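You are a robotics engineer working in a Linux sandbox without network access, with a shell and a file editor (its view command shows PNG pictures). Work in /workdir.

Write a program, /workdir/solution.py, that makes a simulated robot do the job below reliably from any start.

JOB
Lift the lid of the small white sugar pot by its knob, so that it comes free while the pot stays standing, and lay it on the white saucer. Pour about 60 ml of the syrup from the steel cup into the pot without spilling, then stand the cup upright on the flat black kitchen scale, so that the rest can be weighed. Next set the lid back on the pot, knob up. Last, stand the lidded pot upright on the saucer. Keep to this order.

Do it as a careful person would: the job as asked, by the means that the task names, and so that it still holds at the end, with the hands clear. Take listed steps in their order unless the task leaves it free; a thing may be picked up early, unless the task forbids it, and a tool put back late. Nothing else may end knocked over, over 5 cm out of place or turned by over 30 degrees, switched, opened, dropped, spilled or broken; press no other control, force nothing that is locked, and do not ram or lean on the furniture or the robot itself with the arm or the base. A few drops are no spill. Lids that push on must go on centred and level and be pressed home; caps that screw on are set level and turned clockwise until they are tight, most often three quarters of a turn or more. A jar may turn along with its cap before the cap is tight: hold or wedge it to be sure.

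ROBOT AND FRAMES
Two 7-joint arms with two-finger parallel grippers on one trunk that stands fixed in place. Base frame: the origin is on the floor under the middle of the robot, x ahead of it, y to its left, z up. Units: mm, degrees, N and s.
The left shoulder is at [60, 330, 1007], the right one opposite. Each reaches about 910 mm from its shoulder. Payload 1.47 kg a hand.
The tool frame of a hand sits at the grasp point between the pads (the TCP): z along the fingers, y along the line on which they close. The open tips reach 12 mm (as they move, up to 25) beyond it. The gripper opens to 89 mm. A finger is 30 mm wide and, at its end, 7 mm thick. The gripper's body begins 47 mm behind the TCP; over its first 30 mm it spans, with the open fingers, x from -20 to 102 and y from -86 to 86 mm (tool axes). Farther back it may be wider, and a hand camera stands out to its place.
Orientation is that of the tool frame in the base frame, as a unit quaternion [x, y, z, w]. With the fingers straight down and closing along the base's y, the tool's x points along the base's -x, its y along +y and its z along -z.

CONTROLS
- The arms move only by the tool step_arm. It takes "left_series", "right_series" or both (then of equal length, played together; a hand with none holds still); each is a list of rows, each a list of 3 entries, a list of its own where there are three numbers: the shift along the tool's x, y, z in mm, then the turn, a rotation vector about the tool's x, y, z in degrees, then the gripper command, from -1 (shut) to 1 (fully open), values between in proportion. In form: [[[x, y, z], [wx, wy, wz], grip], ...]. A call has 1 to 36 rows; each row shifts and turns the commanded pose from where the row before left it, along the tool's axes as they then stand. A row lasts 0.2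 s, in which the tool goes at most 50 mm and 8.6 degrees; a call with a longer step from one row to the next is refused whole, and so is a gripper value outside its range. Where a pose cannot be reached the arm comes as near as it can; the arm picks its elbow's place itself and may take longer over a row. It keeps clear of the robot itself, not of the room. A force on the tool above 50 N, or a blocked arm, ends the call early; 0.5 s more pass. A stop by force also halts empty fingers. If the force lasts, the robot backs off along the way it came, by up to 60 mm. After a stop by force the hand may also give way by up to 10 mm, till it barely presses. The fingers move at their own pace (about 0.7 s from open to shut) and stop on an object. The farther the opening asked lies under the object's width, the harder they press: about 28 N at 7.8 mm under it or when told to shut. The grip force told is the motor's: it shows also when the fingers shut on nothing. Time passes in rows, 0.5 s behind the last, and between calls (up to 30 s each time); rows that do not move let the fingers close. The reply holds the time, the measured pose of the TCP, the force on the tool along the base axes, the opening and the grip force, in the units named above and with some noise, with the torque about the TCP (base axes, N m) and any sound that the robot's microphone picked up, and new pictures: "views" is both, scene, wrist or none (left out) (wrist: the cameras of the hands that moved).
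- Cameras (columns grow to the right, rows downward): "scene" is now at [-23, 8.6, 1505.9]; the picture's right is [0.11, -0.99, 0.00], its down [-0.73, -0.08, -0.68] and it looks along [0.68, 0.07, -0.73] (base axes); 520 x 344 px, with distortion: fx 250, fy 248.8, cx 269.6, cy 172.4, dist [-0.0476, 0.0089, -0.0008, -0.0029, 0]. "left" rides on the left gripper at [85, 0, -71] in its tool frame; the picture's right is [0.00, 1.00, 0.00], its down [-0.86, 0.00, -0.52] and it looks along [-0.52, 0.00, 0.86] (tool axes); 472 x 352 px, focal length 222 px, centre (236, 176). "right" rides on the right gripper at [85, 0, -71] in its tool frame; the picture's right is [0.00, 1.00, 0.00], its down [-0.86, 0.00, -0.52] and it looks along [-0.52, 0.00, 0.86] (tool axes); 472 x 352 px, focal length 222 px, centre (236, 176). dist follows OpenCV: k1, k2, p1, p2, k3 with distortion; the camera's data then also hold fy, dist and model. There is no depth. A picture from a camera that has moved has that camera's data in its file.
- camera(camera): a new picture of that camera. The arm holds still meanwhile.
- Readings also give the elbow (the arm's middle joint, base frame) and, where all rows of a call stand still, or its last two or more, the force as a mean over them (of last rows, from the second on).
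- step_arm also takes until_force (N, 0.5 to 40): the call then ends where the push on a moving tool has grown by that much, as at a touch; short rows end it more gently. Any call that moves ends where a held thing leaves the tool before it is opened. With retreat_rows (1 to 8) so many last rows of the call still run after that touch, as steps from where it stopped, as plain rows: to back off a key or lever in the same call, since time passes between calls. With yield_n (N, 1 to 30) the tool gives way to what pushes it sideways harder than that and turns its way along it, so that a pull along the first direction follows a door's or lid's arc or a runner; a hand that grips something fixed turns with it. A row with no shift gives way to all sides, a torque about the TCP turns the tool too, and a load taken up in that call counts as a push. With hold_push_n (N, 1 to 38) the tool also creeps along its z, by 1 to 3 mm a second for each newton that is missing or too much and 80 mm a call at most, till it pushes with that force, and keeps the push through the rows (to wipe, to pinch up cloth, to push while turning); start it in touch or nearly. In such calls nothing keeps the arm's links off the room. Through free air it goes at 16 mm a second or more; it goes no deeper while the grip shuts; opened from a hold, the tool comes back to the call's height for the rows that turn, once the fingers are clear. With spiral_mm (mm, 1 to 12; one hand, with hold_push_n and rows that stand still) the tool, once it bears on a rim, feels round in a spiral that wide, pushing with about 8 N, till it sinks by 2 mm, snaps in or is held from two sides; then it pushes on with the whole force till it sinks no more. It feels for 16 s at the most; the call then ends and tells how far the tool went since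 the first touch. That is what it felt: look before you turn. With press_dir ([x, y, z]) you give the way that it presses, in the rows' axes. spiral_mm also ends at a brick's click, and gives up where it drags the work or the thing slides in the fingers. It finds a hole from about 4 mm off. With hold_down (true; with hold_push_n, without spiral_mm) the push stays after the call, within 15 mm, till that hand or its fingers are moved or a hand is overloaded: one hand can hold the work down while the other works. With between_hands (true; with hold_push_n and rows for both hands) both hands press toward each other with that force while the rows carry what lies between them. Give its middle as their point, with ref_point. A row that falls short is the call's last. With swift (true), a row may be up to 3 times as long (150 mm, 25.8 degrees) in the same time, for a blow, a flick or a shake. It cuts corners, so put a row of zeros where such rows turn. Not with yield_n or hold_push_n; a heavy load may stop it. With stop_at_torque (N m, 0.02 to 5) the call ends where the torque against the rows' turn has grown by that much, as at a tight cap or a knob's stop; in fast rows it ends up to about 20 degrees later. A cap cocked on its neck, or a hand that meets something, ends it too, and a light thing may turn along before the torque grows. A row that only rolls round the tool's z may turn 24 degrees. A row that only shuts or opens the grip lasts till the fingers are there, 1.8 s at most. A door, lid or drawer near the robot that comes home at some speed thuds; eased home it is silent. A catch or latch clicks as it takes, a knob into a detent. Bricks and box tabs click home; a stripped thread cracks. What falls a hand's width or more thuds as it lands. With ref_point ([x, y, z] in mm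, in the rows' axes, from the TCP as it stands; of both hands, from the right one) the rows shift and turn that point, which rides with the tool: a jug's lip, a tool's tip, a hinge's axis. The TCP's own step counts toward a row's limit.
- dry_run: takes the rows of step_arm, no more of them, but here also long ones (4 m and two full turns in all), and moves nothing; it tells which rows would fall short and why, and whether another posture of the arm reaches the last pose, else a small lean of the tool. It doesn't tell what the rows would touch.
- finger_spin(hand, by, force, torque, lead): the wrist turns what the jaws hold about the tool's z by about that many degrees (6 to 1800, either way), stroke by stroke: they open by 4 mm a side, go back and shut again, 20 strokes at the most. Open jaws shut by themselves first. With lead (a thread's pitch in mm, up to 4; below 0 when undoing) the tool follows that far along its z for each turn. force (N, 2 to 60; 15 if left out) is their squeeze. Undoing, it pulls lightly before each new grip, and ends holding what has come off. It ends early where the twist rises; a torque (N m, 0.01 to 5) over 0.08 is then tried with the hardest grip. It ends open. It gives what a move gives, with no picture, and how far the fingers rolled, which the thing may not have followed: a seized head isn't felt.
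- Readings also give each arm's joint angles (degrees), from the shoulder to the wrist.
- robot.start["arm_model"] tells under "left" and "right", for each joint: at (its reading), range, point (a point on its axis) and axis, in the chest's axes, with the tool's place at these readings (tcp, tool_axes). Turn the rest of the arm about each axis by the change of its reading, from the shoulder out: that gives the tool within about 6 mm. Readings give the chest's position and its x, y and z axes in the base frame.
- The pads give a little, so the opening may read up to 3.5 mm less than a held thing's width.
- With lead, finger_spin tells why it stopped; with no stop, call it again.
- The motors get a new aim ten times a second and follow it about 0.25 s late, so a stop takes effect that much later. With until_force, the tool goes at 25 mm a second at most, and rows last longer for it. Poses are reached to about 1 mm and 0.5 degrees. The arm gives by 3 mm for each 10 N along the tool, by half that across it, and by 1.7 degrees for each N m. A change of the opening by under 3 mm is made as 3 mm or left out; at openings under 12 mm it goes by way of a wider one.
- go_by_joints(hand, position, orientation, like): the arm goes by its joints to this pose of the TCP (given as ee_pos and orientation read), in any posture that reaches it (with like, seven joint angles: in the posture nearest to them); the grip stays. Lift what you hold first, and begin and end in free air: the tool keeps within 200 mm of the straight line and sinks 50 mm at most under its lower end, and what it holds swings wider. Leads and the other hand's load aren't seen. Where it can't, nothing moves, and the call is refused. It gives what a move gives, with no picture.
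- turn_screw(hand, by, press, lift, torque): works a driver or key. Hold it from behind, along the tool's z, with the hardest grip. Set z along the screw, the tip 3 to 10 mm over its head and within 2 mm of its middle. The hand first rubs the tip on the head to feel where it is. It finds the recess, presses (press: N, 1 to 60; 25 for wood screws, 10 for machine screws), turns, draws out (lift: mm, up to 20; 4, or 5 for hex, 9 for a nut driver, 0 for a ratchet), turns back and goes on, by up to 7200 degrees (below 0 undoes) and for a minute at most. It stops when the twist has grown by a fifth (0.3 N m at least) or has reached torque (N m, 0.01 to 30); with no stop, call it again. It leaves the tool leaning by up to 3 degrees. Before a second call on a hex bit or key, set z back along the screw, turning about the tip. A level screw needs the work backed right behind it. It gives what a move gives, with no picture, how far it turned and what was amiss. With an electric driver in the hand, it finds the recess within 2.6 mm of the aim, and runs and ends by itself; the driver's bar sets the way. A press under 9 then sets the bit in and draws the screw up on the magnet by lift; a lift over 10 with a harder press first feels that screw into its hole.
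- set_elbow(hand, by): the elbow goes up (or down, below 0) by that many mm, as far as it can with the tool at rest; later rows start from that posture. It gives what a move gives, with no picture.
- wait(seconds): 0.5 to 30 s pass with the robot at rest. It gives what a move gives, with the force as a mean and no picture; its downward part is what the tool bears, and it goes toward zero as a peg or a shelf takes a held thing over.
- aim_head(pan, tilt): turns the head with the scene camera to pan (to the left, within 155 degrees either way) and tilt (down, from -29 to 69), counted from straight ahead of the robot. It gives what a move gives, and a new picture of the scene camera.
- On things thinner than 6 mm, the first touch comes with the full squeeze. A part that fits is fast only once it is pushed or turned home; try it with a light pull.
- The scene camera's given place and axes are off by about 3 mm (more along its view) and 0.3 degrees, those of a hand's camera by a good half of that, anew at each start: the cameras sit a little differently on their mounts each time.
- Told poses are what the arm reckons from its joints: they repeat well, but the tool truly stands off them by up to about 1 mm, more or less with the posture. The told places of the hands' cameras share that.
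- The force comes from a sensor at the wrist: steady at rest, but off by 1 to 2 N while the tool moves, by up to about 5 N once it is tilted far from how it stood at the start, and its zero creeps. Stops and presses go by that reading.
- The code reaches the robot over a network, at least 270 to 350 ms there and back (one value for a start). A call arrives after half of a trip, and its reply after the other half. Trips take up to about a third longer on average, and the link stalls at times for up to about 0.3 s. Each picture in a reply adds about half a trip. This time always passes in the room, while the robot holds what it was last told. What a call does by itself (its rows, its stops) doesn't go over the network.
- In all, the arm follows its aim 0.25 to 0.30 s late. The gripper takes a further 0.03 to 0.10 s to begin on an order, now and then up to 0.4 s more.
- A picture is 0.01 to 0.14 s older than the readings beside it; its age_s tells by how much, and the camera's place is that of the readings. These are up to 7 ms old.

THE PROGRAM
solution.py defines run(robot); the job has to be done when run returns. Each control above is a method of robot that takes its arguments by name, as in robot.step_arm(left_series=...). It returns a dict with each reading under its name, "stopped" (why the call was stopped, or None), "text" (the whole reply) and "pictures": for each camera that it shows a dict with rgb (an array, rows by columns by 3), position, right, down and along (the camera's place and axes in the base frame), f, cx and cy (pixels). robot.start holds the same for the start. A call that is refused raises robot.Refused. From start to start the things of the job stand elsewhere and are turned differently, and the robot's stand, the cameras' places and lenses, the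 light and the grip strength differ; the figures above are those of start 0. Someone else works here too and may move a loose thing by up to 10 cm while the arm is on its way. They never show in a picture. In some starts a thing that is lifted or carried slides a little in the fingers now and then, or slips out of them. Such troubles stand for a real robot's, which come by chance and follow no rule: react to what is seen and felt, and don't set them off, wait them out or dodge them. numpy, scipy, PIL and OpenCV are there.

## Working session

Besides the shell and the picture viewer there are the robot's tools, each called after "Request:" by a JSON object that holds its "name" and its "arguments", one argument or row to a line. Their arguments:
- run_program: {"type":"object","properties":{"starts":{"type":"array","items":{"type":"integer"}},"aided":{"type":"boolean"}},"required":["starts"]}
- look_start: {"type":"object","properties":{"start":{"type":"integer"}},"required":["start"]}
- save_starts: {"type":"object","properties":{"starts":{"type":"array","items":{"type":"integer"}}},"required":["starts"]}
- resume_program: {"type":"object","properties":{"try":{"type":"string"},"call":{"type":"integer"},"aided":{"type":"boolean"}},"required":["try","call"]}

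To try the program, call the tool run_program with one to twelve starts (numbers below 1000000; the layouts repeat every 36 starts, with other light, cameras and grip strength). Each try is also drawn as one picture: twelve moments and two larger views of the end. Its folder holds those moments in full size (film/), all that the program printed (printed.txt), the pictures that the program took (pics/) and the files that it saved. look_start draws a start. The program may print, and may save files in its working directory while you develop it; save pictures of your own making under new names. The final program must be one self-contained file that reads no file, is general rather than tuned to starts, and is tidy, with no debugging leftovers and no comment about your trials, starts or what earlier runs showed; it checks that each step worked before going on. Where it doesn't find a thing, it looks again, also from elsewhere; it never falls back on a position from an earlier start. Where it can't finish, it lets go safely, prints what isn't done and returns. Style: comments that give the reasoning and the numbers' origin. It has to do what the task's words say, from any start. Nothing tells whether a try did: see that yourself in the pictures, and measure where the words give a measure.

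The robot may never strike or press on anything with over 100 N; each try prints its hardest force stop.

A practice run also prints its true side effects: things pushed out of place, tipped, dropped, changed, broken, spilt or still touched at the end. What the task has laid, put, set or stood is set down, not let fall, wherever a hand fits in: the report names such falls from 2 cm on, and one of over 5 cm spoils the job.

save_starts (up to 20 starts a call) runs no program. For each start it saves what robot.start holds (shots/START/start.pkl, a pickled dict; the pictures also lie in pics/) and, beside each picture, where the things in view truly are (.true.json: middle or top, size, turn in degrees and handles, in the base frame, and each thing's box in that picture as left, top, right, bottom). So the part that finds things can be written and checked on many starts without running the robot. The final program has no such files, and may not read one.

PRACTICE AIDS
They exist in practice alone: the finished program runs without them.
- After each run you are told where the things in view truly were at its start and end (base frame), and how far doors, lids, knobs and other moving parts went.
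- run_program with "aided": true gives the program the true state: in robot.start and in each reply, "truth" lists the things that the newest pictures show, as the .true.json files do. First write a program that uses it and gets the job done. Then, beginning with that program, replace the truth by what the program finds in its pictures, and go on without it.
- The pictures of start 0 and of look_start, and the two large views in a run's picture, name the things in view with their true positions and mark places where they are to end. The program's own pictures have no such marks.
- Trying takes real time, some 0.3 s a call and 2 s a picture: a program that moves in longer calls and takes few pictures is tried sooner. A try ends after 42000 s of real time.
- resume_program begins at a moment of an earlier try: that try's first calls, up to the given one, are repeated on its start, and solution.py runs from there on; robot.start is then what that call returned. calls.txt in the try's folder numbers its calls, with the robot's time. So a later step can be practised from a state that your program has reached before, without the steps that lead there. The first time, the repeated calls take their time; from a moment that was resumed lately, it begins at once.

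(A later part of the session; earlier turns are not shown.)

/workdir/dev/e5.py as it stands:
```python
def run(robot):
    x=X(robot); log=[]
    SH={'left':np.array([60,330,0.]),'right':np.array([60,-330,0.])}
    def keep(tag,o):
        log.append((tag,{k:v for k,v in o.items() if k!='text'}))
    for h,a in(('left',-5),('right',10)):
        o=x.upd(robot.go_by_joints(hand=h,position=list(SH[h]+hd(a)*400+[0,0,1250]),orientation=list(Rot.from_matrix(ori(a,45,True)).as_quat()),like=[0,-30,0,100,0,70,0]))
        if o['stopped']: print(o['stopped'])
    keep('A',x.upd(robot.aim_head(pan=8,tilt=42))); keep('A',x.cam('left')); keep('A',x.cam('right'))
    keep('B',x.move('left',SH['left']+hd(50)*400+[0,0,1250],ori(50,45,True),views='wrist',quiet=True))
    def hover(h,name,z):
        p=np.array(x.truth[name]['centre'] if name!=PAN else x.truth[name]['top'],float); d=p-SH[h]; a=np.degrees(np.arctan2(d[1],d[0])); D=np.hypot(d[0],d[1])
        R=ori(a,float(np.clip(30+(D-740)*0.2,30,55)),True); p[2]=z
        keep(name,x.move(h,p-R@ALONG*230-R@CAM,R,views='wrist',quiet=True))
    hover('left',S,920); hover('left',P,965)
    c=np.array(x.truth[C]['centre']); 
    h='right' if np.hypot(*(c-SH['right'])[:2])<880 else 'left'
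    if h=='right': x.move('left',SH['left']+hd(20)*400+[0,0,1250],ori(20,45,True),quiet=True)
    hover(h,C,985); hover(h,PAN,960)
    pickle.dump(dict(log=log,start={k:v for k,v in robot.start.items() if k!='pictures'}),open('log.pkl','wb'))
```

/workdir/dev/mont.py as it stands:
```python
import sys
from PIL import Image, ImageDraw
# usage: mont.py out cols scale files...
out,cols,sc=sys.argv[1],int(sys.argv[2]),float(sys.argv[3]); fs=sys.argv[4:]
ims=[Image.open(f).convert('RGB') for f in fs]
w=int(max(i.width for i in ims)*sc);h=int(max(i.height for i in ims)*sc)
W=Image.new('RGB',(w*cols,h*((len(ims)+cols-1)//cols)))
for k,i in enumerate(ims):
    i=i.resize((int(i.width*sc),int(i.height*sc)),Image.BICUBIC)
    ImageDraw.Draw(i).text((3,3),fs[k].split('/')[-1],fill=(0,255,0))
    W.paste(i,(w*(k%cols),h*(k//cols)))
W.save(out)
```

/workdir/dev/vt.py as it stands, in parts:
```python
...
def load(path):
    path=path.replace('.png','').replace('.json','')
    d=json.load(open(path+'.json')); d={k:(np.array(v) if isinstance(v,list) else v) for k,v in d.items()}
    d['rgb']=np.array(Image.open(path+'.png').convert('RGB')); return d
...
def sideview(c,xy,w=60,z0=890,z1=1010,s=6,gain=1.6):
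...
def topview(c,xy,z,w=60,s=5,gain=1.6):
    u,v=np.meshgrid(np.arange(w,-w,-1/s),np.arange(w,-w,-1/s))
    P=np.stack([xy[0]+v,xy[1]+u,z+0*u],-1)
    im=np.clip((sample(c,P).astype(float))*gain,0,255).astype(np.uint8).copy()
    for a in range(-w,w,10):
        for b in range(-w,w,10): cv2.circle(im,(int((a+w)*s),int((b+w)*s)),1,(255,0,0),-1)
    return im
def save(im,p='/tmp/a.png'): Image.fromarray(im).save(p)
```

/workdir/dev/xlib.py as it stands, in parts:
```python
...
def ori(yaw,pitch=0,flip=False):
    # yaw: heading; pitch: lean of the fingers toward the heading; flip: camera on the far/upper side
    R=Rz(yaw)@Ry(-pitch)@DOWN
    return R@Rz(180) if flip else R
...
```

Request:
{"name": "run_program", "arguments": {
  "starts": [34,37],
  "aided": true
}}

```text
start 34: the program ran to its end; ended at 24 s after 10 calls; force stops 0; side effects: none; picture: runs/007_start34/film.png
truly, at the start (base frame, mm): sugar bowl lid middle [320.0, 461.0, 976.0], turned 45.0 degrees; saucer middle [137.0, 595.0, 910.0], turned 140.0 degrees; steel grounds cup middle [632.0, 465.0, 943.0], turned 128.0 degrees; sugar bowl middle [320.0, 461.0, 932.0], turned 45.0 degrees; kitchen scale pan top [533.0, 151.0, 918.0], turned 135.0 degrees; kitchen scale middle [546.0, 164.0, 909.0], turned 135.0 degrees; kitchen scale tare button middle [568.0, 264.0, 919.0], slid to -0.0 (shut 0.0, open 2.0)
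truly, at the end (base frame, mm): sugar bowl lid middle [320.0, 461.0, 976.0], turned 45.0 degrees; saucer middle [137.0, 595.0, 910.0], turned 140.0 degrees; steel grounds cup middle [632.0, 465.0, 943.0], turned 128.0 degrees; sugar bowl middle [320.0, 461.0, 932.0], turned 45.0 degrees; kitchen scale pan top [533.0, 151.0, 918.0], turned 135.0 degrees; kitchen scale middle [546.0, 164.0, 909.0], turned 135.0 degrees; kitchen scale tare button middle [568.0, 264.0, 919.0], slid to -0.0 (shut 0.0, open 2.0); top near back drawers near drawer middle [559.0, 420.0, 778.0], slid to 0.0 (shut 0.0, open 475.0)
truly, parts that move: kitchen scale tare button slides from 0 (shut) to 2 (open) mm: -0 at the start, -0 to -0 on the way, -0 at the end; top near back drawers near drawer slides from 0 (shut) to 475 (open) mm: 0 at the start, 0 to 0 on the way, 0 at the end

start 37: the program ran to its end; ended at 31 s after 11 calls; force stops 0; side effects: none; picture: runs/007_start37/film.png
truly, at the start (base frame, mm): sugar bowl lid middle [680.0, 190.0, 976.0], turned 0.0 degrees; saucer middle [775.0, 383.0, 910.0], turned -154.0 degrees; steel grounds cup middle [574.0, 137.0, 943.0], turned -92.0 degrees; sugar bowl middle [680.0, 190.0, 932.0], turned 0.0 degrees; kitchen scale pan top [612.0, -180.0, 918.0], turned 90.0 degrees; kitchen scale middle [630.0, -180.0, 909.0], turned 90.0 degrees
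truly, at the end (base frame, mm): sugar bowl lid middle [680.0, 190.0, 976.0], turned 0.0 degrees; saucer middle [775.0, 383.0, 910.0], turned -154.0 degrees; steel grounds cup middle [574.0, 137.0, 943.0], turned -92.0 degrees; sugar bowl middle [680.0, 190.0, 932.0], turned 0.0 degrees; kitchen scale pan top [612.0, -180.0, 918.0], turned 90.0 degrees; kitchen scale middle [630.0, -180.0, 909.0], turned 90.0 degrees; kitchen scale tare button middle [716.0, -125.0, 919.0], slid to -0.0 (shut 0.0, open 2.0); top near back drawers near drawer middle [692.0, -48.0, 778.0], slid to 0.0 (shut 0.0, open 475.0)
truly, parts that move: kitchen scale tare button slides from 0 (shut) to 2 (open) mm: -0 at the start, -0 to -0 on the way, -0 at the end; top near back drawers near drawer slides from 0 (shut) to 475 (open) mm: 0 at the start, 0 to 0 on the way, 0 at the end
```

```bash
cd /workdir; ls runs/007_start34; python3 dev/mont.py /tmp/a.png 4 0.75 $(ls runs/007_start34/pics/*.png | grep -v 000_) $(ls runs/007_start37/pics/*.png | grep -v 000_); python3 -c "
import pickle
d=pickle.load(open('runs/007_start34/log.pkl','rb'))
for t,o in d['log']: print(t,list(o['pictures']),o.get('left_joint angles'),o.get('right_joint angles'),len(o['truth']))
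"
```

```text
calls.txt
film
film.png
log.pkl
pics
printed.txt
solution.py
A ['scene'] [3.4, -42.7, 1.0, 126.6, 1.4, 51.2, -1.2] [11.7, -42.9, -0.9, 126.8, -1.8, 51.0, 1.4] 7
A ['left'] None None 7
A ['right'] None None 7
B ['left'] [-30.0, -44.5, -11.7, 126.6, -17.7, 53.1, 13.4] [11.7, -42.9, -0.9, 126.8, -1.8, 51.0, 1.4] 7
saucer ['left'] [-49.6, -82.4, -12.7, 163.1, -23.1, 70.6, 21.3] [11.7, -42.9, -0.9, 126.8, -1.8, 51.0, 1.4] 7
sugar bowl ['left'] [-18.6, -71.6, -3.7, 154.5, -7.5, 67.7, 7.4] [11.7, -42.9, -0.9, 126.8, -1.8, 51.0, 1.4] 9
steel grounds cup ['left'] [-8.5, -7.7, -4.5, 113.1, -0.5, 44.3, 0.0] [11.7, -42.9, -0.9, 126.8, -1.8, 51.0, 1.3] 9
kitchen scale pan ['left'] [9.4, -23.0, 9.8, 131.1, 6.7, 42.0, -4.9] [11.7, -42.9, -0.9, 126.8, -1.8, 51.0, 1.4] 8
```

View /tmp/a.png

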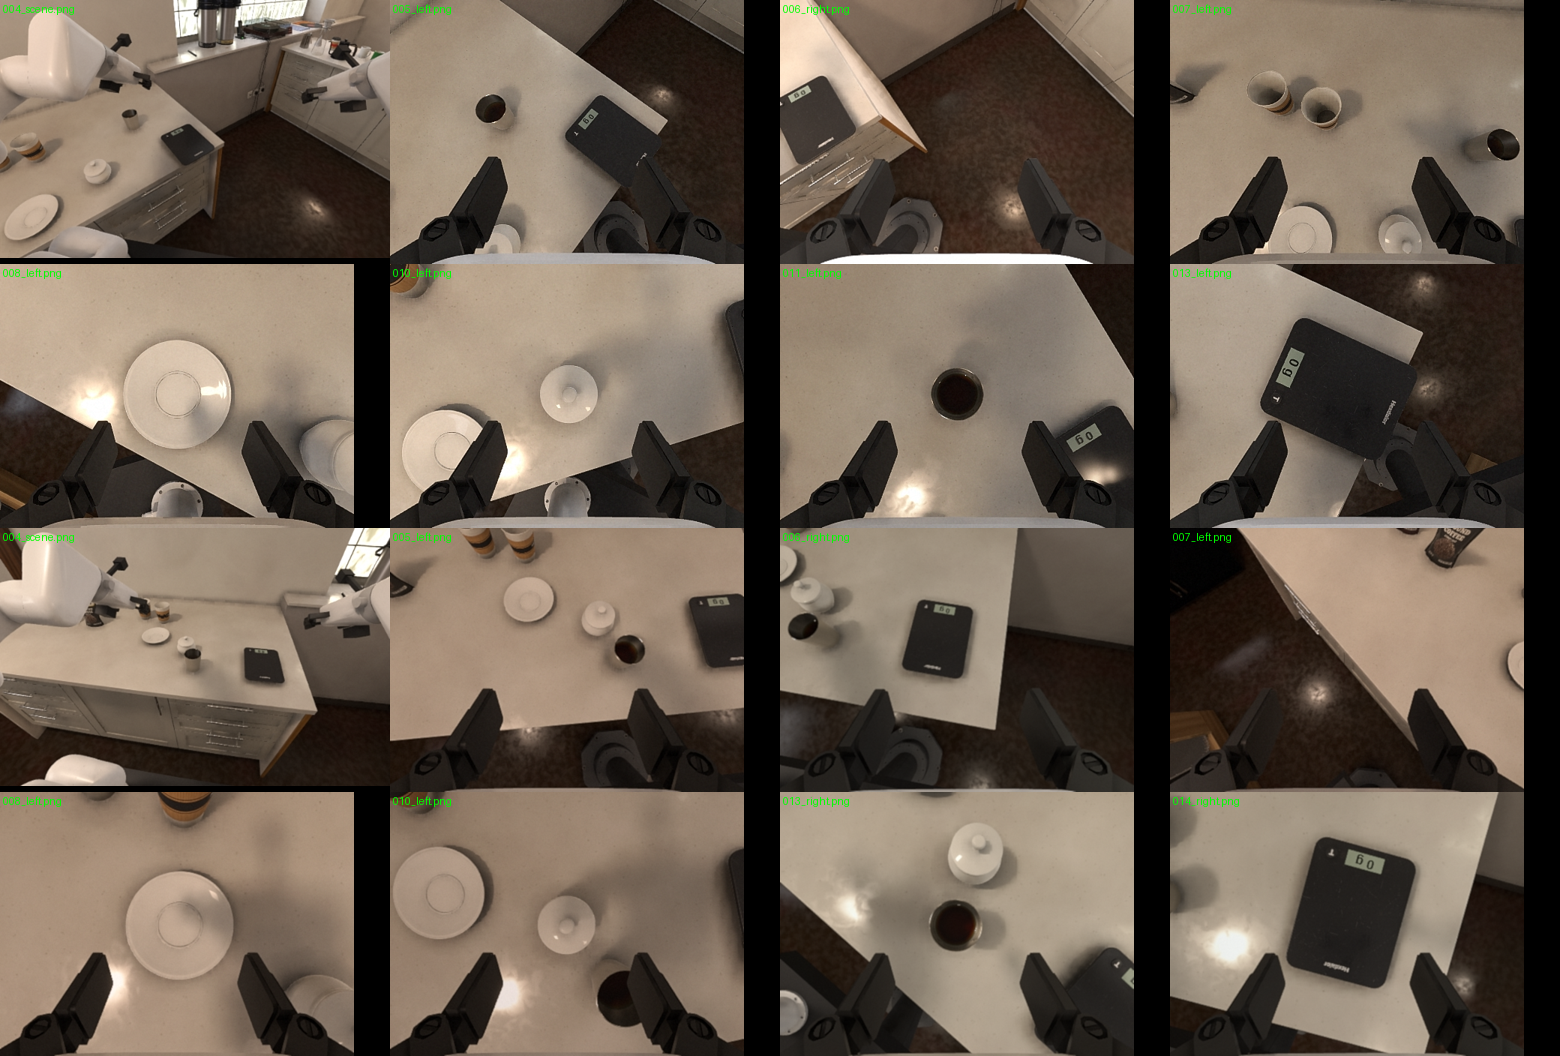

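Request:
{"name": "run_program", "arguments": {
  "starts": [38,40,43,44,45,48,55,57,60,62,65,68],
  "aided": true
}}

```text
start 38: the program ran to its end; ended at 29 s after 11 calls; force stops 0; side effects: none; picture: runs/008_start38/film.png
truly, at the start (base frame, mm): sugar bowl lid middle [680.0, 250.0, 976.0], turned 0.0 degrees; saucer middle [628.0, 417.0, 910.0], turned 43.0 degrees; steel grounds cup middle [476.0, 187.0, 943.0], turned 145.0 degrees; sugar bowl middle [680.0, 250.0, 932.0], turned 0.0 degrees; kitchen scale pan top [612.0, -120.0, 918.0], turned 90.0 degrees
truly, at the end (base frame, mm): sugar bowl lid middle [680.0, 250.0, 976.0], turned 0.0 degrees; saucer middle [628.0, 417.0, 910.0], turned 43.0 degrees; steel grounds cup middle [476.0, 187.0, 943.0], turned 145.0 degrees; sugar bowl middle [680.0, 250.0, 932.0], turned 0.0 degrees; kitchen scale pan top [612.0, -120.0, 918.0], turned 90.0 degrees; kitchen scale middle [630.0, -120.0, 909.0], turned 90.0 degrees; kitchen scale tare button middle [716.0, -65.0, 919.0], slid to -0.0 (shut 0.0, open 2.0); top near back drawers near drawer middle [692.0, -48.0, 778.0], slid to 0.0 (shut 0.0, open 475.0)
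truly, parts that move: kitchen scale tare button slides from 0 (shut) to 2 (open) mm: -0 at the start, -0 to -0 on the way, -0 at the end; top near back drawers near drawer slides from 0 (shut) to 475 (open) mm: 0 at the start, 0 to 0 on the way, 0 at the end

start 40: the program ran to its end; ended at 28 s after 11 calls; force stops 0; side effects: none; picture: runs/008_start40/film.png
truly, at the start (base frame, mm): sugar bowl lid middle [680.0, 303.0, 976.0], turned 0.0 degrees; saucer middle [520.0, 378.0, 910.0], turned 8.0 degrees; steel grounds cup middle [629.0, 135.0, 943.0], turned 73.0 degrees; sugar bowl middle [680.0, 303.0, 932.0], turned 0.0 degrees; kitchen scale pan top [612.0, -67.0, 918.0], turned 90.0 degrees; kitchen scale middle [630.0, -67.0, 909.0], turned 90.0 degrees
truly, at the end (base frame, mm): sugar bowl lid middle [680.0, 303.0, 976.0], turned 0.0 degrees; saucer middle [520.0, 378.0, 910.0], turned 8.0 degrees; steel grounds cup middle [629.0, 135.0, 943.0], turned 73.0 degrees; sugar bowl middle [680.0, 303.0, 932.0], turned 0.0 degrees; kitchen scale pan top [612.0, -67.0, 918.0], turned 90.0 degrees; kitchen scale middle [630.0, -67.0, 909.0], turned 90.0 degrees; kitchen scale tare button middle [716.0, -12.0, 919.0], slid to -0.0 (shut 0.0, open 2.0); top near back drawers near drawer middle [692.0, -48.0, 778.0], slid to 0.0 (shut 0.0, open 475.0)
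truly, parts that move: kitchen scale tare button slides from 0 (shut) to 2 (open) mm: -0 at the start, -0 to -0 on the way, -0 at the end; top near back drawers near drawer slides from 0 (shut) to 475 (open) mm: 0 at the start, 0 to 0 on the way, 0 at the end

start 43: the program ran to its end; ended at 31 s after 11 calls; force stops 0; side effects: none; picture: runs/008_start43/film.png
truly, at the start (base frame, mm): sugar bowl lid middle [555.0, 150.0, 976.0], turned 0.0 degrees; saucer middle [610.0, 362.0, 910.0], turned 102.0 degrees; steel grounds cup middle [693.0, 92.0, 943.0], turned 27.0 degrees; sugar bowl middle [555.0, 150.0, 932.0], turned 0.0 degrees; kitchen scale pan top [487.0, -220.0, 918.0], turned 90.0 degrees; kitchen scale middle [505.0, -220.0, 909.0], turned 90.0 degrees; kitchen scale tare button middle [591.0, -165.0, 919.0], slid to -0.0 (shut 0.0, open 2.0)
truly, at the end (base frame, mm): sugar bowl lid middle [555.0, 150.0, 976.0], turned 0.0 degrees; saucer middle [610.0, 362.0, 910.0], turned 102.0 degrees; steel grounds cup middle [693.0, 92.0, 943.0], turned 27.0 degrees; sugar bowl middle [555.0, 150.0, 932.0], turned 0.0 degrees; kitchen scale pan top [487.0, -220.0, 918.0], turned 90.0 degrees; kitchen scale middle [505.0, -220.0, 909.0], turned 90.0 degrees; kitchen scale tare button middle [591.0, -165.0, 919.0], slid to -0.0 (shut 0.0, open 2.0); top near back drawers near drawer middle [692.0, -48.0, 778.0], slid to 0.0 (shut 0.0, open 475.0)
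truly, parts that move: kitchen scale tare button slides from 0 (shut) to 2 (open) mm: -0 at the start, -0 to -0 on the way, -0 at the end; top near back drawers near drawer slides from 0 (shut) to 475 (open) mm: 0 at the start, 0 to 0 on the way, 0 at the end

start 44: the program ran to its end; ended at 29 s after 11 calls; force stops 0; side effects: none; picture: runs/008_start44/film.png
truly, at the start (base frame, mm): sugar bowl lid middle [680.0, 289.0, 976.0], turned 0.0 degrees; saucer middle [728.0, 576.0, 910.0], turned -59.0 degrees; steel grounds cup middle [638.0, 118.0, 943.0], turned 107.0 degrees; sugar bowl middle [680.0, 289.0, 932.0], turned 0.0 degrees; kitchen scale pan top [612.0, -81.0, 918.0], turned 90.0 degrees; kitchen scale middle [630.0, -81.0, 909.0], turned 90.0 degrees
truly, at the end (base frame, mm): sugar bowl lid middle [680.0, 289.0, 976.0], turned 0.0 degrees; saucer middle [728.0, 576.0, 910.0], turned -59.0 degrees; steel grounds cup middle [638.0, 118.0, 943.0], turned 107.0 degrees; sugar bowl middle [680.0, 289.0, 932.0], turned 0.0 degrees; kitchen scale pan top [612.0, -81.0, 918.0], turned 90.0 degrees; kitchen scale middle [630.0, -81.0, 909.0], turned 90.0 degrees; kitchen scale tare button middle [716.0, -26.0, 919.0], slid to -0.0 (shut 0.0, open 2.0); top near back drawers near drawer middle [692.0, -48.0, 778.0], slid to 0.0 (shut 0.0, open 475.0)
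truly, parts that move: kitchen scale tare button slides from 0 (shut) to 2 (open) mm: -0 at the start, -0 to -0 on the way, -0 at the end; top near back drawers near drawer slides from 0 (shut) to 475 (open) mm: 0 at the start, 0 to 0 on the way, 0 at the end

start 45: the program ran to its end; ended at 33 s after 11 calls; force stops 0; side effects: none; picture: runs/008_start45/film.png
truly, at the start (base frame, mm): sugar bowl lid middle [777.0, 50.0, 976.0], turned 0.0 degrees; saucer middle [839.0, 217.0, 910.0], turned -89.0 degrees; steel grounds cup middle [843.0, -49.0, 943.0], turned -9.0 degrees; sugar bowl middle [777.0, 50.0, 932.0], turned 0.0 degrees; kitchen scale pan top [709.0, -320.0, 918.0], turned 90.0 degrees
truly, at the end (base frame, mm): sugar bowl lid middle [777.0, 50.0, 976.0], turned 0.0 degrees; saucer middle [839.0, 217.0, 910.0], turned -89.0 degrees; steel grounds cup middle [843.0, -49.0, 943.0], turned -9.0 degrees; sugar bowl middle [777.0, 50.0, 932.0], turned 0.0 degrees; kitchen scale pan top [709.0, -320.0, 918.0], turned 90.0 degrees; kitchen scale middle [727.0, -320.0, 909.0], turned 90.0 degrees; kitchen scale tare button middle [813.0, -265.0, 919.0], slid to -0.0 (shut 0.0, open 2.0); top near back drawers near drawer middle [742.0, -148.0, 778.0], slid to 0.0 (shut 0.0, open 475.0)
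truly, parts that move: top near back drawers near drawer slides from 0 (shut) to 475 (open) mm: 0 at the start, 0 to 0 on the way, 0 at the end; kitchen scale tare button slides from 0 (shut) to 2 (open) mm: -0 at the start, -0 to -0 on the way, -0 at the end

start 48: the program ran to its end; ended at 33 s after 11 calls; force stops 0; side effects: none; picture: runs/008_start48/film.png
truly, at the start (base frame, mm): sugar bowl lid middle [680.0, 34.0, 976.0], turned 0.0 degrees; saucer middle [790.0, 221.0, 910.0], turned -61.0 degrees; steel grounds cup middle [846.0, -97.0, 943.0], turned -1.0 degrees; sugar bowl middle [680.0, 34.0, 932.0], turned 0.0 degrees; kitchen scale pan top [612.0, -336.0, 918.0], turned 90.0 degrees
truly, at the end (base frame, mm): sugar bowl lid middle [680.0, 34.0, 976.0], turned 0.0 degrees; saucer middle [790.0, 221.0, 910.0], turned -61.0 degrees; steel grounds cup middle [846.0, -97.0, 943.0], turned -1.0 degrees; sugar bowl middle [680.0, 34.0, 932.0], turned 0.0 degrees; kitchen scale pan top [612.0, -336.0, 918.0], turned 90.0 degrees; kitchen scale middle [630.0, -336.0, 909.0], turned 90.0 degrees; kitchen scale tare button middle [716.0, -281.0, 919.0], slid to -0.0 (shut 0.0, open 2.0); top near back drawers near drawer middle [692.0, -98.0, 778.0], slid to 0.0 (shut 0.0, open 475.0)
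truly, parts that move: kitchen scale tare button slides from 0 (shut) to 2 (open) mm: -0 at the start, -0 to -0 on the way, -0 at the end; top near back drawers near drawer slides from 0 (shut) to 475 (open) mm: 0 at the start, 0 to 0 on the way, 0 at the end

start 55: the program ran to its end; ended at 30 s after 11 calls; force stops 0; side effects: none; picture: runs/008_start55/film.png
truly, at the start (base frame, mm): sugar bowl lid middle [730.0, 165.0, 976.0], turned 0.0 degrees; saucer middle [521.0, 343.0, 910.0], turned -99.0 degrees; steel grounds cup middle [908.0, -128.0, 943.0], turned -48.0 degrees; sugar bowl middle [730.0, 165.0, 932.0], turned 0.0 degrees; kitchen scale pan top [662.0, -205.0, 918.0], turned 90.0 degrees
truly, at the end (base frame, mm): sugar bowl lid middle [730.0, 165.0, 976.0], turned 0.0 degrees; saucer middle [521.0, 343.0, 910.0], turned -99.0 degrees; steel grounds cup middle [908.0, -128.0, 943.0], turned -48.0 degrees; sugar bowl middle [730.0, 165.0, 932.0], turned 0.0 degrees; kitchen scale pan top [662.0, -205.0, 918.0], turned 90.0 degrees; kitchen scale middle [680.0, -205.0, 909.0], turned 90.0 degrees; kitchen scale tare button middle [766.0, -150.0, 919.0], slid to -0.0 (shut 0.0, open 2.0); top near back drawers near drawer middle [742.0, -148.0, 778.0], slid to 0.0 (shut 0.0, open 475.0)
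truly, parts that move: kitchen scale tare button slides from 0 (shut) to 2 (open) mm: -0 at the start, -0 to -0 on the way, -0 at the end; top near back drawers near drawer slides from 0 (shut) to 475 (open) mm: 0 at the start, 0 to 0 on the way, 0 at the end

start 57: the program ran to its end; ended at 23 s after 10 calls; force stops 0; side effects: none; picture: runs/008_start57/film.png
truly, at the start (base frame, mm): sugar bowl lid middle [680.0, 230.0, 976.0], turned 0.0 degrees; saucer middle [541.0, 470.0, 910.0], turned 144.0 degrees; steel grounds cup middle [804.0, 169.0, 943.0], turned -130.0 degrees; sugar bowl middle [680.0, 230.0, 932.0], turned 0.0 degrees; kitchen scale pan top [612.0, -140.0, 918.0], turned 90.0 degrees; kitchen scale middle [630.0, -140.0, 909.0], turned 90.0 degrees
truly, at the end (base frame, mm): sugar bowl lid middle [680.0, 230.0, 976.0], turned 0.0 degrees; saucer middle [541.0, 470.0, 910.0], turned 144.0 degrees; steel grounds cup middle [804.0, 169.0, 943.0], turned -130.0 degrees; sugar bowl middle [680.0, 230.0, 932.0], turned 0.0 degrees; kitchen scale pan top [612.0, -140.0, 918.0], turned 90.0 degrees; kitchen scale middle [630.0, -140.0, 909.0], turned 90.0 degrees; kitchen scale tare button middle [716.0, -85.0, 919.0], slid to -0.0 (shut 0.0, open 2.0); top near back drawers near drawer middle [692.0, -148.0, 778.0], slid to 0.0 (shut 0.0, open 475.0)
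truly, parts that move: kitchen scale tare button slides from 0 (shut) to 2 (open) mm: -0 at the start, -0 to -0 on the way, -0 at the end; top near back drawers near drawer slides from 0 (shut) to 475 (open) mm: 0 at the start, 0 to 0 on the way, 0 at the end

start 60: the program ran to its end; ended at 30 s after 11 calls; force stops 0; side effects: none; picture: runs/008_start60/film.png
truly, at the start (base frame, mm): sugar bowl lid middle [609.0, 150.0, 976.0], turned 0.0 degrees; saucer middle [476.0, 398.0, 910.0], turned 170.0 degrees; steel grounds cup middle [577.0, 50.0, 943.0], turned 91.0 degrees; sugar bowl middle [609.0, 150.0, 932.0], turned 0.0 degrees; kitchen scale pan top [541.0, -220.0, 918.0], turned 90.0 degrees; kitchen scale middle [559.0, -220.0, 909.0], turned 90.0 degrees; kitchen scale tare button middle [645.0, -165.0, 919.0], slid to -0.0 (shut 0.0, open 2.0)
truly, at the end (base frame, mm): sugar bowl lid middle [609.0, 150.0, 976.0], turned 0.0 degrees; saucer middle [476.0, 398.0, 910.0], turned 170.0 degrees; steel grounds cup middle [577.0, 50.0, 943.0], turned 91.0 degrees; sugar bowl middle [609.0, 150.0, 932.0], turned 0.0 degrees; kitchen scale pan top [541.0, -220.0, 918.0], turned 90.0 degrees; kitchen scale middle [559.0, -220.0, 909.0], turned 90.0 degrees; kitchen scale tare button middle [645.0, -165.0, 919.0], slid to -0.0 (shut 0.0, open 2.0); top near back drawers near drawer middle [692.0, -48.0, 778.0], slid to 0.0 (shut 0.0, open 475.0)
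truly, parts that move: kitchen scale tare button slides from 0 (shut) to 2 (open) mm: -0 at the start, -0 to -0 on the way, -0 at the end; top near back drawers near drawer slides from 0 (shut) to 475 (open) mm: 0 at the start, 0 to 0 on the way, 0 at the end

start 62: the program ran to its end; ended at 31 s after 11 calls; force stops 0; side effects: none; picture: runs/008_start62/film.png
truly, at the start (base frame, mm): sugar bowl lid middle [730.0, 203.0, 976.0], turned 0.0 degrees; saucer middle [638.0, 393.0, 910.0], turned 147.0 degrees; steel grounds cup middle [588.0, 210.0, 943.0], turned -141.0 degrees; sugar bowl middle [730.0, 203.0, 932.0], turned 0.0 degrees; kitchen scale pan top [662.0, -167.0, 918.0], turned 90.0 degrees
truly, at the end (base frame, mm): sugar bowl lid middle [730.0, 203.0, 976.0], turned 0.0 degrees; saucer middle [638.0, 393.0, 910.0], turned 147.0 degrees; steel grounds cup middle [588.0, 210.0, 943.0], turned -141.0 degrees; sugar bowl middle [730.0, 203.0, 932.0], turned 0.0 degrees; kitchen scale pan top [662.0, -167.0, 918.0], turned 90.0 degrees; kitchen scale middle [680.0, -167.0, 909.0], turned 90.0 degrees; kitchen scale tare button middle [766.0, -112.0, 919.0], slid to -0.0 (shut 0.0, open 2.0); top near back drawers near drawer middle [742.0, -148.0, 778.0], slid to 0.0 (shut 0.0, open 475.0)
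truly, parts that move: kitchen scale tare button slides from 0 (shut) to 2 (open) mm: -0 at the start, -0 to -0 on the way, -0 at the end; top near back drawers near drawer slides from 0 (shut) to 475 (open) mm: 0 at the start, 0 to 0 on the way, 0 at the end

start 65: the program ran to its end; ended at 28 s after 11 calls; force stops 0; side effects: none; picture: runs/008_start65/film.png
truly, at the start (base frame, mm): sugar bowl lid middle [680.0, 321.0, 976.0], turned 0.0 degrees; saucer middle [524.0, 562.0, 910.0], turned -7.0 degrees; steel grounds cup middle [472.0, 114.0, 943.0], turned 12.0 degrees; sugar bowl middle [680.0, 321.0, 932.0], turned 0.0 degrees; kitchen scale pan top [612.0, -49.0, 918.0], turned 90.0 degrees; kitchen scale middle [630.0, -49.0, 909.0], turned 90.0 degrees; kitchen scale tare button middle [716.0, 6.0, 919.0], slid to -0.0 (shut 0.0, open 2.0)
truly, at the end (base frame, mm): sugar bowl lid middle [680.0, 321.0, 976.0], turned 0.0 degrees; saucer middle [524.0, 562.0, 910.0], turned -7.0 degrees; steel grounds cup middle [472.0, 114.0, 943.0], turned 12.0 degrees; sugar bowl middle [680.0, 321.0, 932.0], turned 0.0 degrees; kitchen scale pan top [612.0, -49.0, 918.0], turned 90.0 degrees; kitchen scale middle [630.0, -49.0, 909.0], turned 90.0 degrees; kitchen scale tare button middle [716.0, 6.0, 919.0], slid to -0.0 (shut 0.0, open 2.0); top near back drawers near drawer middle [692.0, -48.0, 778.0], slid to 0.0 (shut 0.0, open 475.0)
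truly, parts that move: kitchen scale tare button slides from 0 (shut) to 2 (open) mm: -0 at the start, -0 to -0 on the way, -0 at the end; top near back drawers near drawer slides from 0 (shut) to 475 (open) mm: 0 at the start, 0 to 0 on the way, 0 at the end

start 68: the program ran to its end; ended at 31 s after 11 calls; force stops 0; side effects: none; picture: runs/008_start68/film.png
truly, at the start (base frame, mm): sugar bowl lid middle [753.0, 100.0, 976.0], turned 0.0 degrees; saucer middle [731.0, 321.0, 910.0], turned 44.0 degrees; steel grounds cup middle [520.0, -100.0, 943.0], turned 111.0 degrees; sugar bowl middle [753.0, 100.0, 932.0], turned 0.0 degrees; kitchen scale pan top [685.0, -270.0, 918.0], turned 90.0 degrees
truly, at the end (base frame, mm): sugar bowl lid middle [753.0, 100.0, 976.0], turned 0.0 degrees; saucer middle [731.0, 321.0, 910.0], turned 44.0 degrees; steel grounds cup middle [520.0, -100.0, 943.0], turned 111.0 degrees; sugar bowl middle [753.0, 100.0, 932.0], turned 0.0 degrees; kitchen scale pan top [685.0, -270.0, 918.0], turned 90.0 degrees; kitchen scale middle [703.0, -270.0, 909.0], turned 90.0 degrees; kitchen scale tare button middle [789.0, -215.0, 919.0], slid to -0.0 (shut 0.0, open 2.0); top near back drawers near drawer middle [692.0, -98.0, 778.0], slid to 0.0 (shut 0.0, open 475.0)
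truly, parts that move: kitchen scale tare button slides from 0 (shut) to 2 (open) mm: -0 at the start, -0 to -0 on the way, -0 at the end; top near back drawers near drawer slides from 0 (shut) to 475 (open) mm: 0 at the start, 0 to 0 on the way, 0 at the end
```

```bash
cd /workdir/dev
cat > data.py <<'E'
import pickle,glob,numpy as np
def surveys():
    for f in sorted(glob.glob('/workdir/runs/00[78]_*/log.pkl')):
        d=pickle.load(open(f,'rb')); T={}
        for t,o in d['log']:
            for k in o['truth']: T[k['name']]=np.array(k.get('centre',k.get('top')),float); 
            for k in o['truth']:
                if k['name']=='kitchen scale': T['yaw']=k['yaw']
        yield f.split('/')[-2],d,T
E
python3 - <<'E'
from data import *
from vt import *
import cv2
ims={}
for n,d,T in surveys():
    L=[o['pictures']['left']['rgb'].astype(np.float32).mean(2) for t,o in d['log'] if 'left' in o['pictures']]
    ims[n]=np.max(L,0)
ref=list(ims.values())[1]
def nm(a): return np.clip((a-40)/60,0,1).astype(np.float32)
for n,a in ims.items():
    r=[]
    for box in ((200,260,110,175),(200,260,297,362)):
        t=nm(ref)[box[0]:box[1],box[2]:box[3]]; s=nm(a)[box[0]-15:box[1]+15,box[2]-15:box[3]+15]
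        m=cv2.matchTemplate(s,t,cv2.TM_SQDIFF); j,i=np.unravel_index(m.argmin(),m.shape); r+=[i-15,j-15]
    print(n,np.array(r))
a=ims['008_start44']; z=cv2.resize(a[200:290,90:180],None,fx=8,fy=8,interpolation=cv2.INTER_CUBIC); 
z=np.repeat(np.clip((z/255)**0.6*300,0,255)[...,None],3,2).astype(np.uint8)
for u in range(90,180,10):
    cv2.putText(z,str(u),((u-90)*8,10),0,0.4,(0,160,0))
    for v in range(200,290,10): cv2.circle(z,((u-90)*8,(v-200)*8),1,(255,0,0),-1); cv2.putText(z,str(v),(0,(v-200)*8),0,0.4,(0,160,0))
save(z)
E
```

```text
007_start34 [ 7 -5  6 -6]
007_start37 [0 0 0 0]
008_start38 [-3  4 -3  3]
008_start40 [-3  1  4  0]
008_start43 [2 0 1 0]
008_start44 [ 2 -2 -3 -3]
008_start45 [ 8 -4 -1 -5]
008_start48 [ 8 -3  0 -4]
008_start55 [ 2  2 -1  2]
008_start57 [ 6 -1  0 -3]
008_start60 [ 6 -3  0 -3]
008_start62 [-1 -2 -1 -2]
008_start65 [1 1 3 1]
008_start68 [ 1 -4  0 -4]
```

View /tmp/a.png

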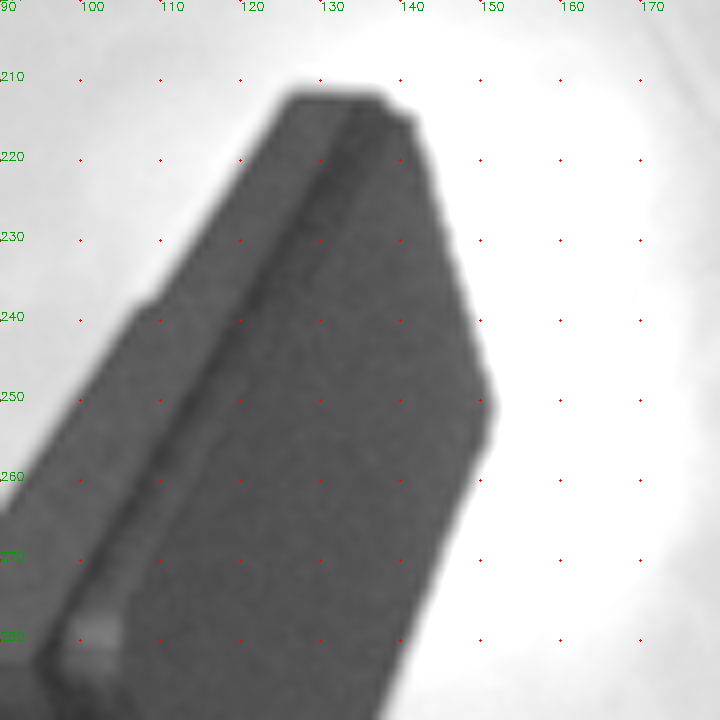

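```bash
cd /workdir/dev; cat > see.py <<'E'
import itertools
import cv2
import numpy as np
from scipy.spatial.transform import Rotation
UP=np.array([0.,0,1]); TOP=900.
CAMERA_AT=np.array([85.,0,-71]); CAMERA_AXES=np.array([[0,1,0],[-.855,0,-.5185],[-.5185,0,.855]])
def unit(v): return v/np.linalg.norm(v,axis=-1,keepdims=True)
class View:
    def __init__(self,pic,shift=None,mask=None):
        self.pic=pic
        self.axes=np.array([pic['right'],pic['down'],pic['along']],float)
        self.eye=np.array(pic['position'],float)
        self.tool=self.axes.T@CAMERA_AXES
        self.tcp=self.eye-self.tool@CAMERA_AT
        if shift is not None: self.eye=self.eye+self.tool@shift
        rgb=cv2.resize(pic['rgb'].astype(np.float32),None,fx=2,fy=2,interpolation=cv2.INTER_CUBIC)
        log=np.log(np.maximum(rgb,0)+10)
        self.light=cv2.GaussianBlur(log.mean(2),(0,0),1.3)
        self.warm=cv2.GaussianBlur(log[...,0]-log[...,2],(0,0),2.0)
        g=[(cv2.Sobel(c,cv2.CV_32F,1,0)/4,cv2.Sobel(c,cv2.CV_32F,0,1)/4) for c in (self.light,self.warm*1.5)]
        xx=sum(a*a for a,b in g); yy=sum(b*b for a,b in g); xy=sum(a*b for a,b in g)
        power=xx+yy; grain=4*np.median(power)
        twice=np.dstack([xx-yy,2*xy])
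        self.agree=twice/(power+grain)[...,None]
        self.broad=cv2.GaussianBlur(self.agree,(0,0),1.5)
        self.sharp=twice/((power+grain)**.75)[...,None]
        self.free=np.ones(power.shape,np.float32)
    def project(self,pts):
        c=(pts-self.eye)@self.axes.T
        depth=np.maximum(c[...,2],1.)
        x,y=c[...,0]/depth,c[...,1]/depth
        if 'dist' in self.pic:
            k1,k2,p1,p2,k3=self.pic['dist']; x,y=np.clip(x,-1.5,1.5),np.clip(y,-1.5,1.5)
            r2=x*x+y*y; k=1+r2*(k1+r2*(k2+r2*k3))
            x,y=x*k+2*p1*x*y+p2*(r2+2*x*x),y*k+p1*(r2+2*y*y)+2*p2*x*y
        return np.stack([self.pic['f']*x+self.pic['cx'],self.pic.get('fy',self.pic['f'])*y+self.pic['cy']],-1)
    def at(self,img,uv):
        m=(np.clip(uv,-10,2000)*2-.5).astype(np.float32)
        return cv2.remap(img,m,None,cv2.INTER_LINEAR)
    def edges(self,field,pts,tangents):
        uv=self.project(pts); t=unit(self.project(pts+tangents)-uv+1e-9)
        f=self.at(field,uv)
        return f[...,0]*(t[...,1]**2-t[...,0]**2)-2*f[...,1]*t[...,0]*t[...,1], self.at(self.free,uv)
def ring(centres,r,z,n=48):
    a=np.arange(n)*2*np.pi/n; out=np.stack([np.cos(a),np.sin(a),0*a],-1)
    pts=centres[:,None]+np.reshape(r,(-1,1,1))*out+np.reshape(z,(-1,1,1))*UP
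    return pts,np.broadcast_to(np.cross(UP,out),pts.shape)
def climb(score,start,steps,rounds=5):
    best=np.array(start,float); steps=np.array(steps,float)
    moves=np.array(list(itertools.product((0,-1,1),repeat=len(best))))
    for _ in range(rounds):
        for _ in range(8):
            s=score(best+moves*steps); k=s.argmax(); best=best+moves[k]*steps
            if k==0: break
        steps=steps/2
    return best,s[k]
# finger outline, tool frame (y>0 finger), open
FINGER=np.array([[[10,44.4,12],[-10,44.4,12]],[[-14.5,44.4,8],[-14.5,44.4,-10]],[[15,51,10],[15,51,0]],[[15,46.5,12],[15,50.5,12]]],float)
def finger_pts(F):
    s=np.linspace(0,1,10)[:,None]
    P=np.concatenate([a+(b-a)*s for a,b in F]); T=np.concatenate([np.tile(unit(b-a),(10,1)) for a,b in F])
    return np.concatenate([P,P*[1,-1,1]]),np.concatenate([T,T*[1,-1,1]])
def calibrate(views,F=FINGER):
    P,T=finger_pts(F)
    def score(d):
        tot=0
        for v in views:
            pts=(P-d[:,None])@v.tool.T+v.tcp
            tot=tot+v.edges(v.sharp,pts,T@v.tool.T)[0].mean(1)
        return tot/len(views)
    g=np.array(list(itertools.product(np.arange(-6,6.1,.8),np.arange(-5,5.1,.7),np.arange(-9,9.1,1.5))))@CAMERA_AXES[[1,0,2]]
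    return climb(score,g[score(g).argmax()],[.5,.5,.5],4)
E
cat > t1.py <<'E'
from data import *; from see import *; import time
np.set_printoptions(precision=2,suppress=True,linewidth=200)
D=[]
for n,d,T in surveys():
    for h in('left','right'):
        V=[(t,View(o['pictures'][h])) for t,o in d['log'] if h in o['pictures']]
        if len(V)<3: continue
        D.append((n,h,T,[(t,v.pic) for t,v in V]))
        r=[calibrate([v]) for t,v in V[:3]]
        print(n,h,*[(np.round(CAMERA_AXES@a,1).tolist(),round(float(s),2)) for a,s in r])
E
time python3 t1.py
```

```text
007_start34 left ([-1.9, 1.4, 2.8], 0.48) ([-1.9, 1.4, 2.9], 0.73) ([-2.0, 1.0, 1.8], 0.62)
007_start37 left ([1.2, -1.0, 3.1], 0.62) ([1.2, -0.8, 3.1], 0.47) ([1.2, -1.1, 3.3], 0.69)
007_start37 right ([-0.5, -0.9, 3.3], 0.39) ([-0.5, -1.3, 3.2], 0.58) ([-0.4, -1.3, 3.3], 0.7)
008_start38 left ([2.5, -2.4, 3.2], 0.56) ([2.3, -2.1, 3.1], 0.42) ([2.4, -2.4, 3.2], 0.65)
008_start38 right ([1.0, -0.3, 2.2], 0.37) ([0.9, -0.6, 1.7], 0.43) ([1.1, -0.7, 2.4], 0.66)
008_start40 left ([0.9, -1.0, 6.4], 0.63) ([1.0, -0.9, 6.9], 0.47) ([0.9, -1.0, 6.6], 0.65)
008_start40 right ([0.4, 0.2, 5.7], 0.45) ([0.2, 0.1, 6.1], 0.44) ([0.4, -0.3, 5.0], 0.75)
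008_start43 left ([0.5, -1.0, 2.9], 0.58) ([0.4, -0.8, 2.8], 0.43) ([0.5, -1.1, 3.0], 0.66)
008_start43 right ([-0.2, 1.0, 4.9], 0.45) ([-0.0, 0.7, 4.6], 0.7) ([0.1, 0.5, 4.7], 0.33)
008_start44 left ([1.5, 0.1, 0.5], 0.58) ([1.4, 0.3, 0.5], 0.44) ([1.5, 0.1, 0.5], 0.64)
008_start44 right ([-0.4, 0.5, 2.8], 0.45) ([-0.5, 0.5, 3.1], 0.42) ([-0.3, 0.2, 2.9], 0.75)
008_start45 left ([-0.5, 0.3, -1.7], 0.57) ([-0.5, 0.3, -1.6], 0.44) ([-0.5, 0.3, -1.7], 0.67)
008_start45 right ([-0.2, -2.0, 2.2], 0.46) ([-0.2, -2.2, 2.5], 0.73) ([-0.2, -2.2, 2.5], 0.75)
008_start48 left ([-0.7, 0.1, -0.9], 0.64) ([-0.6, 0.2, -0.4], 0.49) ([-0.7, 0.2, -0.8], 0.68)
008_start48 right ([-0.3, -1.1, 3.5], 0.37) ([-0.3, -1.5, 3.7], 0.63) ([-0.2, -1.7, 3.6], 0.44)
008_start55 left ([1.1, -2.4, 1.3], 0.53) ([1.1, -2.3, 1.8], 0.41) ([1.0, -2.5, 1.5], 0.5)
008_start55 right ([1.9, -2.0, -0.7], 0.48) ([2.0, -1.9, -0.3], 0.71) ([1.9, -1.9, -0.3], 0.78)
008_start57 left ([-0.3, -0.3, -0.6], 0.64) ([-0.4, -0.1, -0.7], 0.5) ([-0.4, -0.3, -0.5], 0.69)
008_start60 left ([-0.2, 0.0, 0.3], 0.66) ([-0.1, -0.1, 0.6], 0.5) ([-0.2, -0.1, 0.4], 0.55)
008_start60 right ([-0.2, -1.5, 0.7], 0.45) ([-0.1, -1.8, 0.4], 0.57) ([-0.1, -1.8, 0.3], 0.62)
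008_start62 left ([1.6, -0.1, 3.4], 0.54) ([1.6, -0.1, 3.6], 0.44) ([1.6, -0.2, 3.4], 0.72)
008_start62 right ([0.5, -1.1, 0.7], 0.49) ([0.7, -0.8, 1.0], 0.51) ([0.6, -1.0, 1.0], 0.78)
008_start65 left ([0.2, -1.2, 3.8], 0.55) ([0.4, -1.4, 4.3], 0.45) ([0.2, -1.5, 3.7], 0.63)
008_start65 right ([-0.8, -0.1, -0.8], 0.45) ([-0.7, -0.2, -1.3], 0.4) ([-0.7, -0.3, -0.9], 0.72)
008_start68 left ([1.1, 0.5, 2.7], 0.63) ([1.2, 0.5, 3.1], 0.45) ([1.0, 0.4, 2.6], 0.71)
008_start68 right ([-0.7, 0.7, 2.3], 0.42) ([-0.6, 0.5, 1.6], 0.52) ([-0.4, 0.5, 1.7], 0.7)
real	0m7.215s
user	0m6.914s
sys	0m0.461s
```

```bash
cd /workdir/dev; cat > t2.py <<'E'
from data import *; from see import *; import time
np.set_printoptions(precision=2,suppress=True,linewidth=200)
R={}
RINGS={'lid':('sugar bowl',39,966),'knob':('sugar bowl',9.5,990),'sau':('saucer',74.5,919),'well':('saucer',30,906),'cup':('steel grounds cup',36.5,985)}
for n,d,T in surveys():
    for h in('left','right'):
        V=[(t,o['pictures'][h]) for t,o in d['log'] if h in o['pictures']]
        if len(V)<3: continue
        sh=calibrate([View(p) for t,p in V])[0]-np.array([.35,-.6,2.2])@CAMERA_AXES[[0,1,2]]
        for t,p in V:
            for k,(name,r,z) in RINGS.items():
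                if t!=name: continue
                out=[]
                for s in(None,sh):
                    v=View(p,s); c=T[name]*[1,1,0]
                    def sc(q): return v.edges(v.sharp,*ring(c+q*[1,1,0],q[:,2],z))[0].mean(1)
                    g=np.array(list(itertools.product(np.arange(-4,4.1,1),np.arange(-4,4.1,1),r+np.arange(-2,2.1,1))))
                    q,s_=climb(sc,g[sc(g).argmax()],[.5]*3,4); out+=[*(v.axes[:2,:2]@q[:2]),q[2],s_]
                R.setdefault(k,[]).append(out)
for k,a in R.items(): a=np.array(a); print(k,'mean',a.mean(0),'sd',a.std(0))
E
time python3 t2.py
```

```text
sau mean [-0.01 -0.16 75.12  0.42  0.09 -0.05 75.17  0.42] sd [1.5  1.67 0.68 0.06 1.19 0.99 0.44 0.06]
well mean [ 0.62 -1.49 31.2   0.19  0.67 -1.8  31.47  0.19] sd [1.77 1.73 1.12 0.04 1.34 1.23 1.17 0.04]
lid mean [ 0.17 -0.57 39.63  0.38  0.29 -0.47 39.67  0.38] sd [1.23 1.35 0.3  0.03 1.08 0.8  0.21 0.03]
knob mean [ 0.41 -0.4   9.17  0.16  0.54 -0.36  8.97  0.16] sd [1.25 1.45 0.57 0.04 1.04 0.82 0.68 0.04]
cup mean [ 0.05 -0.31 35.63  0.61 -0.44 -0.24 35.64  0.61] sd [1.33 1.48 0.56 0.09 0.98 0.7  0.34 0.09]
real	0m14.443s
user	0m13.717s
sys	0m0.943s
```

```bash
cd /workdir/dev; cat > t3.py <<'E'
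from data import *; from see import *; import time
from vt import save
import PIL.Image as I
RINGS={'lid':('sugar bowl',39,966),'knob':('sugar bowl',9.5,990),'sau':('saucer',74.5,919),'well':('saucer',30,906),'cup':('steel grounds cup',36.5,985)}
dr,dz=np.meshgrid(np.arange(-6,6.1,.5),np.arange(-10,10.1,.5)); acc={k:0 for k in RINGS}; N={k:0 for k in RINGS}
ball=0
for n,d,T in surveys():
    for h in('left','right'):
        V=[(t,o['pictures'][h]) for t,o in d['log'] if h in o['pictures']]
        if len(V)<3: continue
        sh=calibrate([View(p) for t,p in V])[0]-np.array([.35,-.6,2.2])@CAMERA_AXES
        for t,p in V:
            v=View(p,sh)
            for k,(name,r,z) in RINGS.items():
                c=T[name]*[1,1,0]; uv=v.project(c+z*UP); dd=c+z*UP-v.eye
                ob=np.hypot(*dd[:2])/-dd[2]
                if not(40<uv[0]<432 and 30<uv[1]<200) or ob<.35: continue
                acc[k]=acc[k]+v.edges(v.sharp,*ring(np.tile(c,(dr.size,1)),r+dr.ravel(),z+dz.ravel()))[0].mean(1); N[k]+=1
for k,(name,r,z) in RINGS.items():
    i=acc[k].argmax(); print(k,N[k],r+dr.ravel()[i],z+dz.ravel()[i],acc[k][i]/N[k])
E
time python3 t3.py; python3 - <<'E'
from vt import *
import numpy as np
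r='../runs/004_start0/pics/'
a=sideview(load(r+'036_left'),(580,100),s=4); b=sideview(load(r+'039_left'),(536,367),w=80,z0=860,z1=980,s=4); c=topview(load(r+'035_left'),(580,100),965,s=4,gain=1.3)
save(np.hstack([a,b,c]))
E
```

```text
lid 24 39.0 967.0 0.21105703850502786
knob 21 9.0 991.0 0.13631976604778862
sau 19 75.0 919.5 0.3667588906020612
well 18 32.5 903.0 0.0808082750864964
cup 19 35.0 985.5 0.5641800351128765
real	0m11.556s
user	0m10.803s
sys	0m0.949s
```

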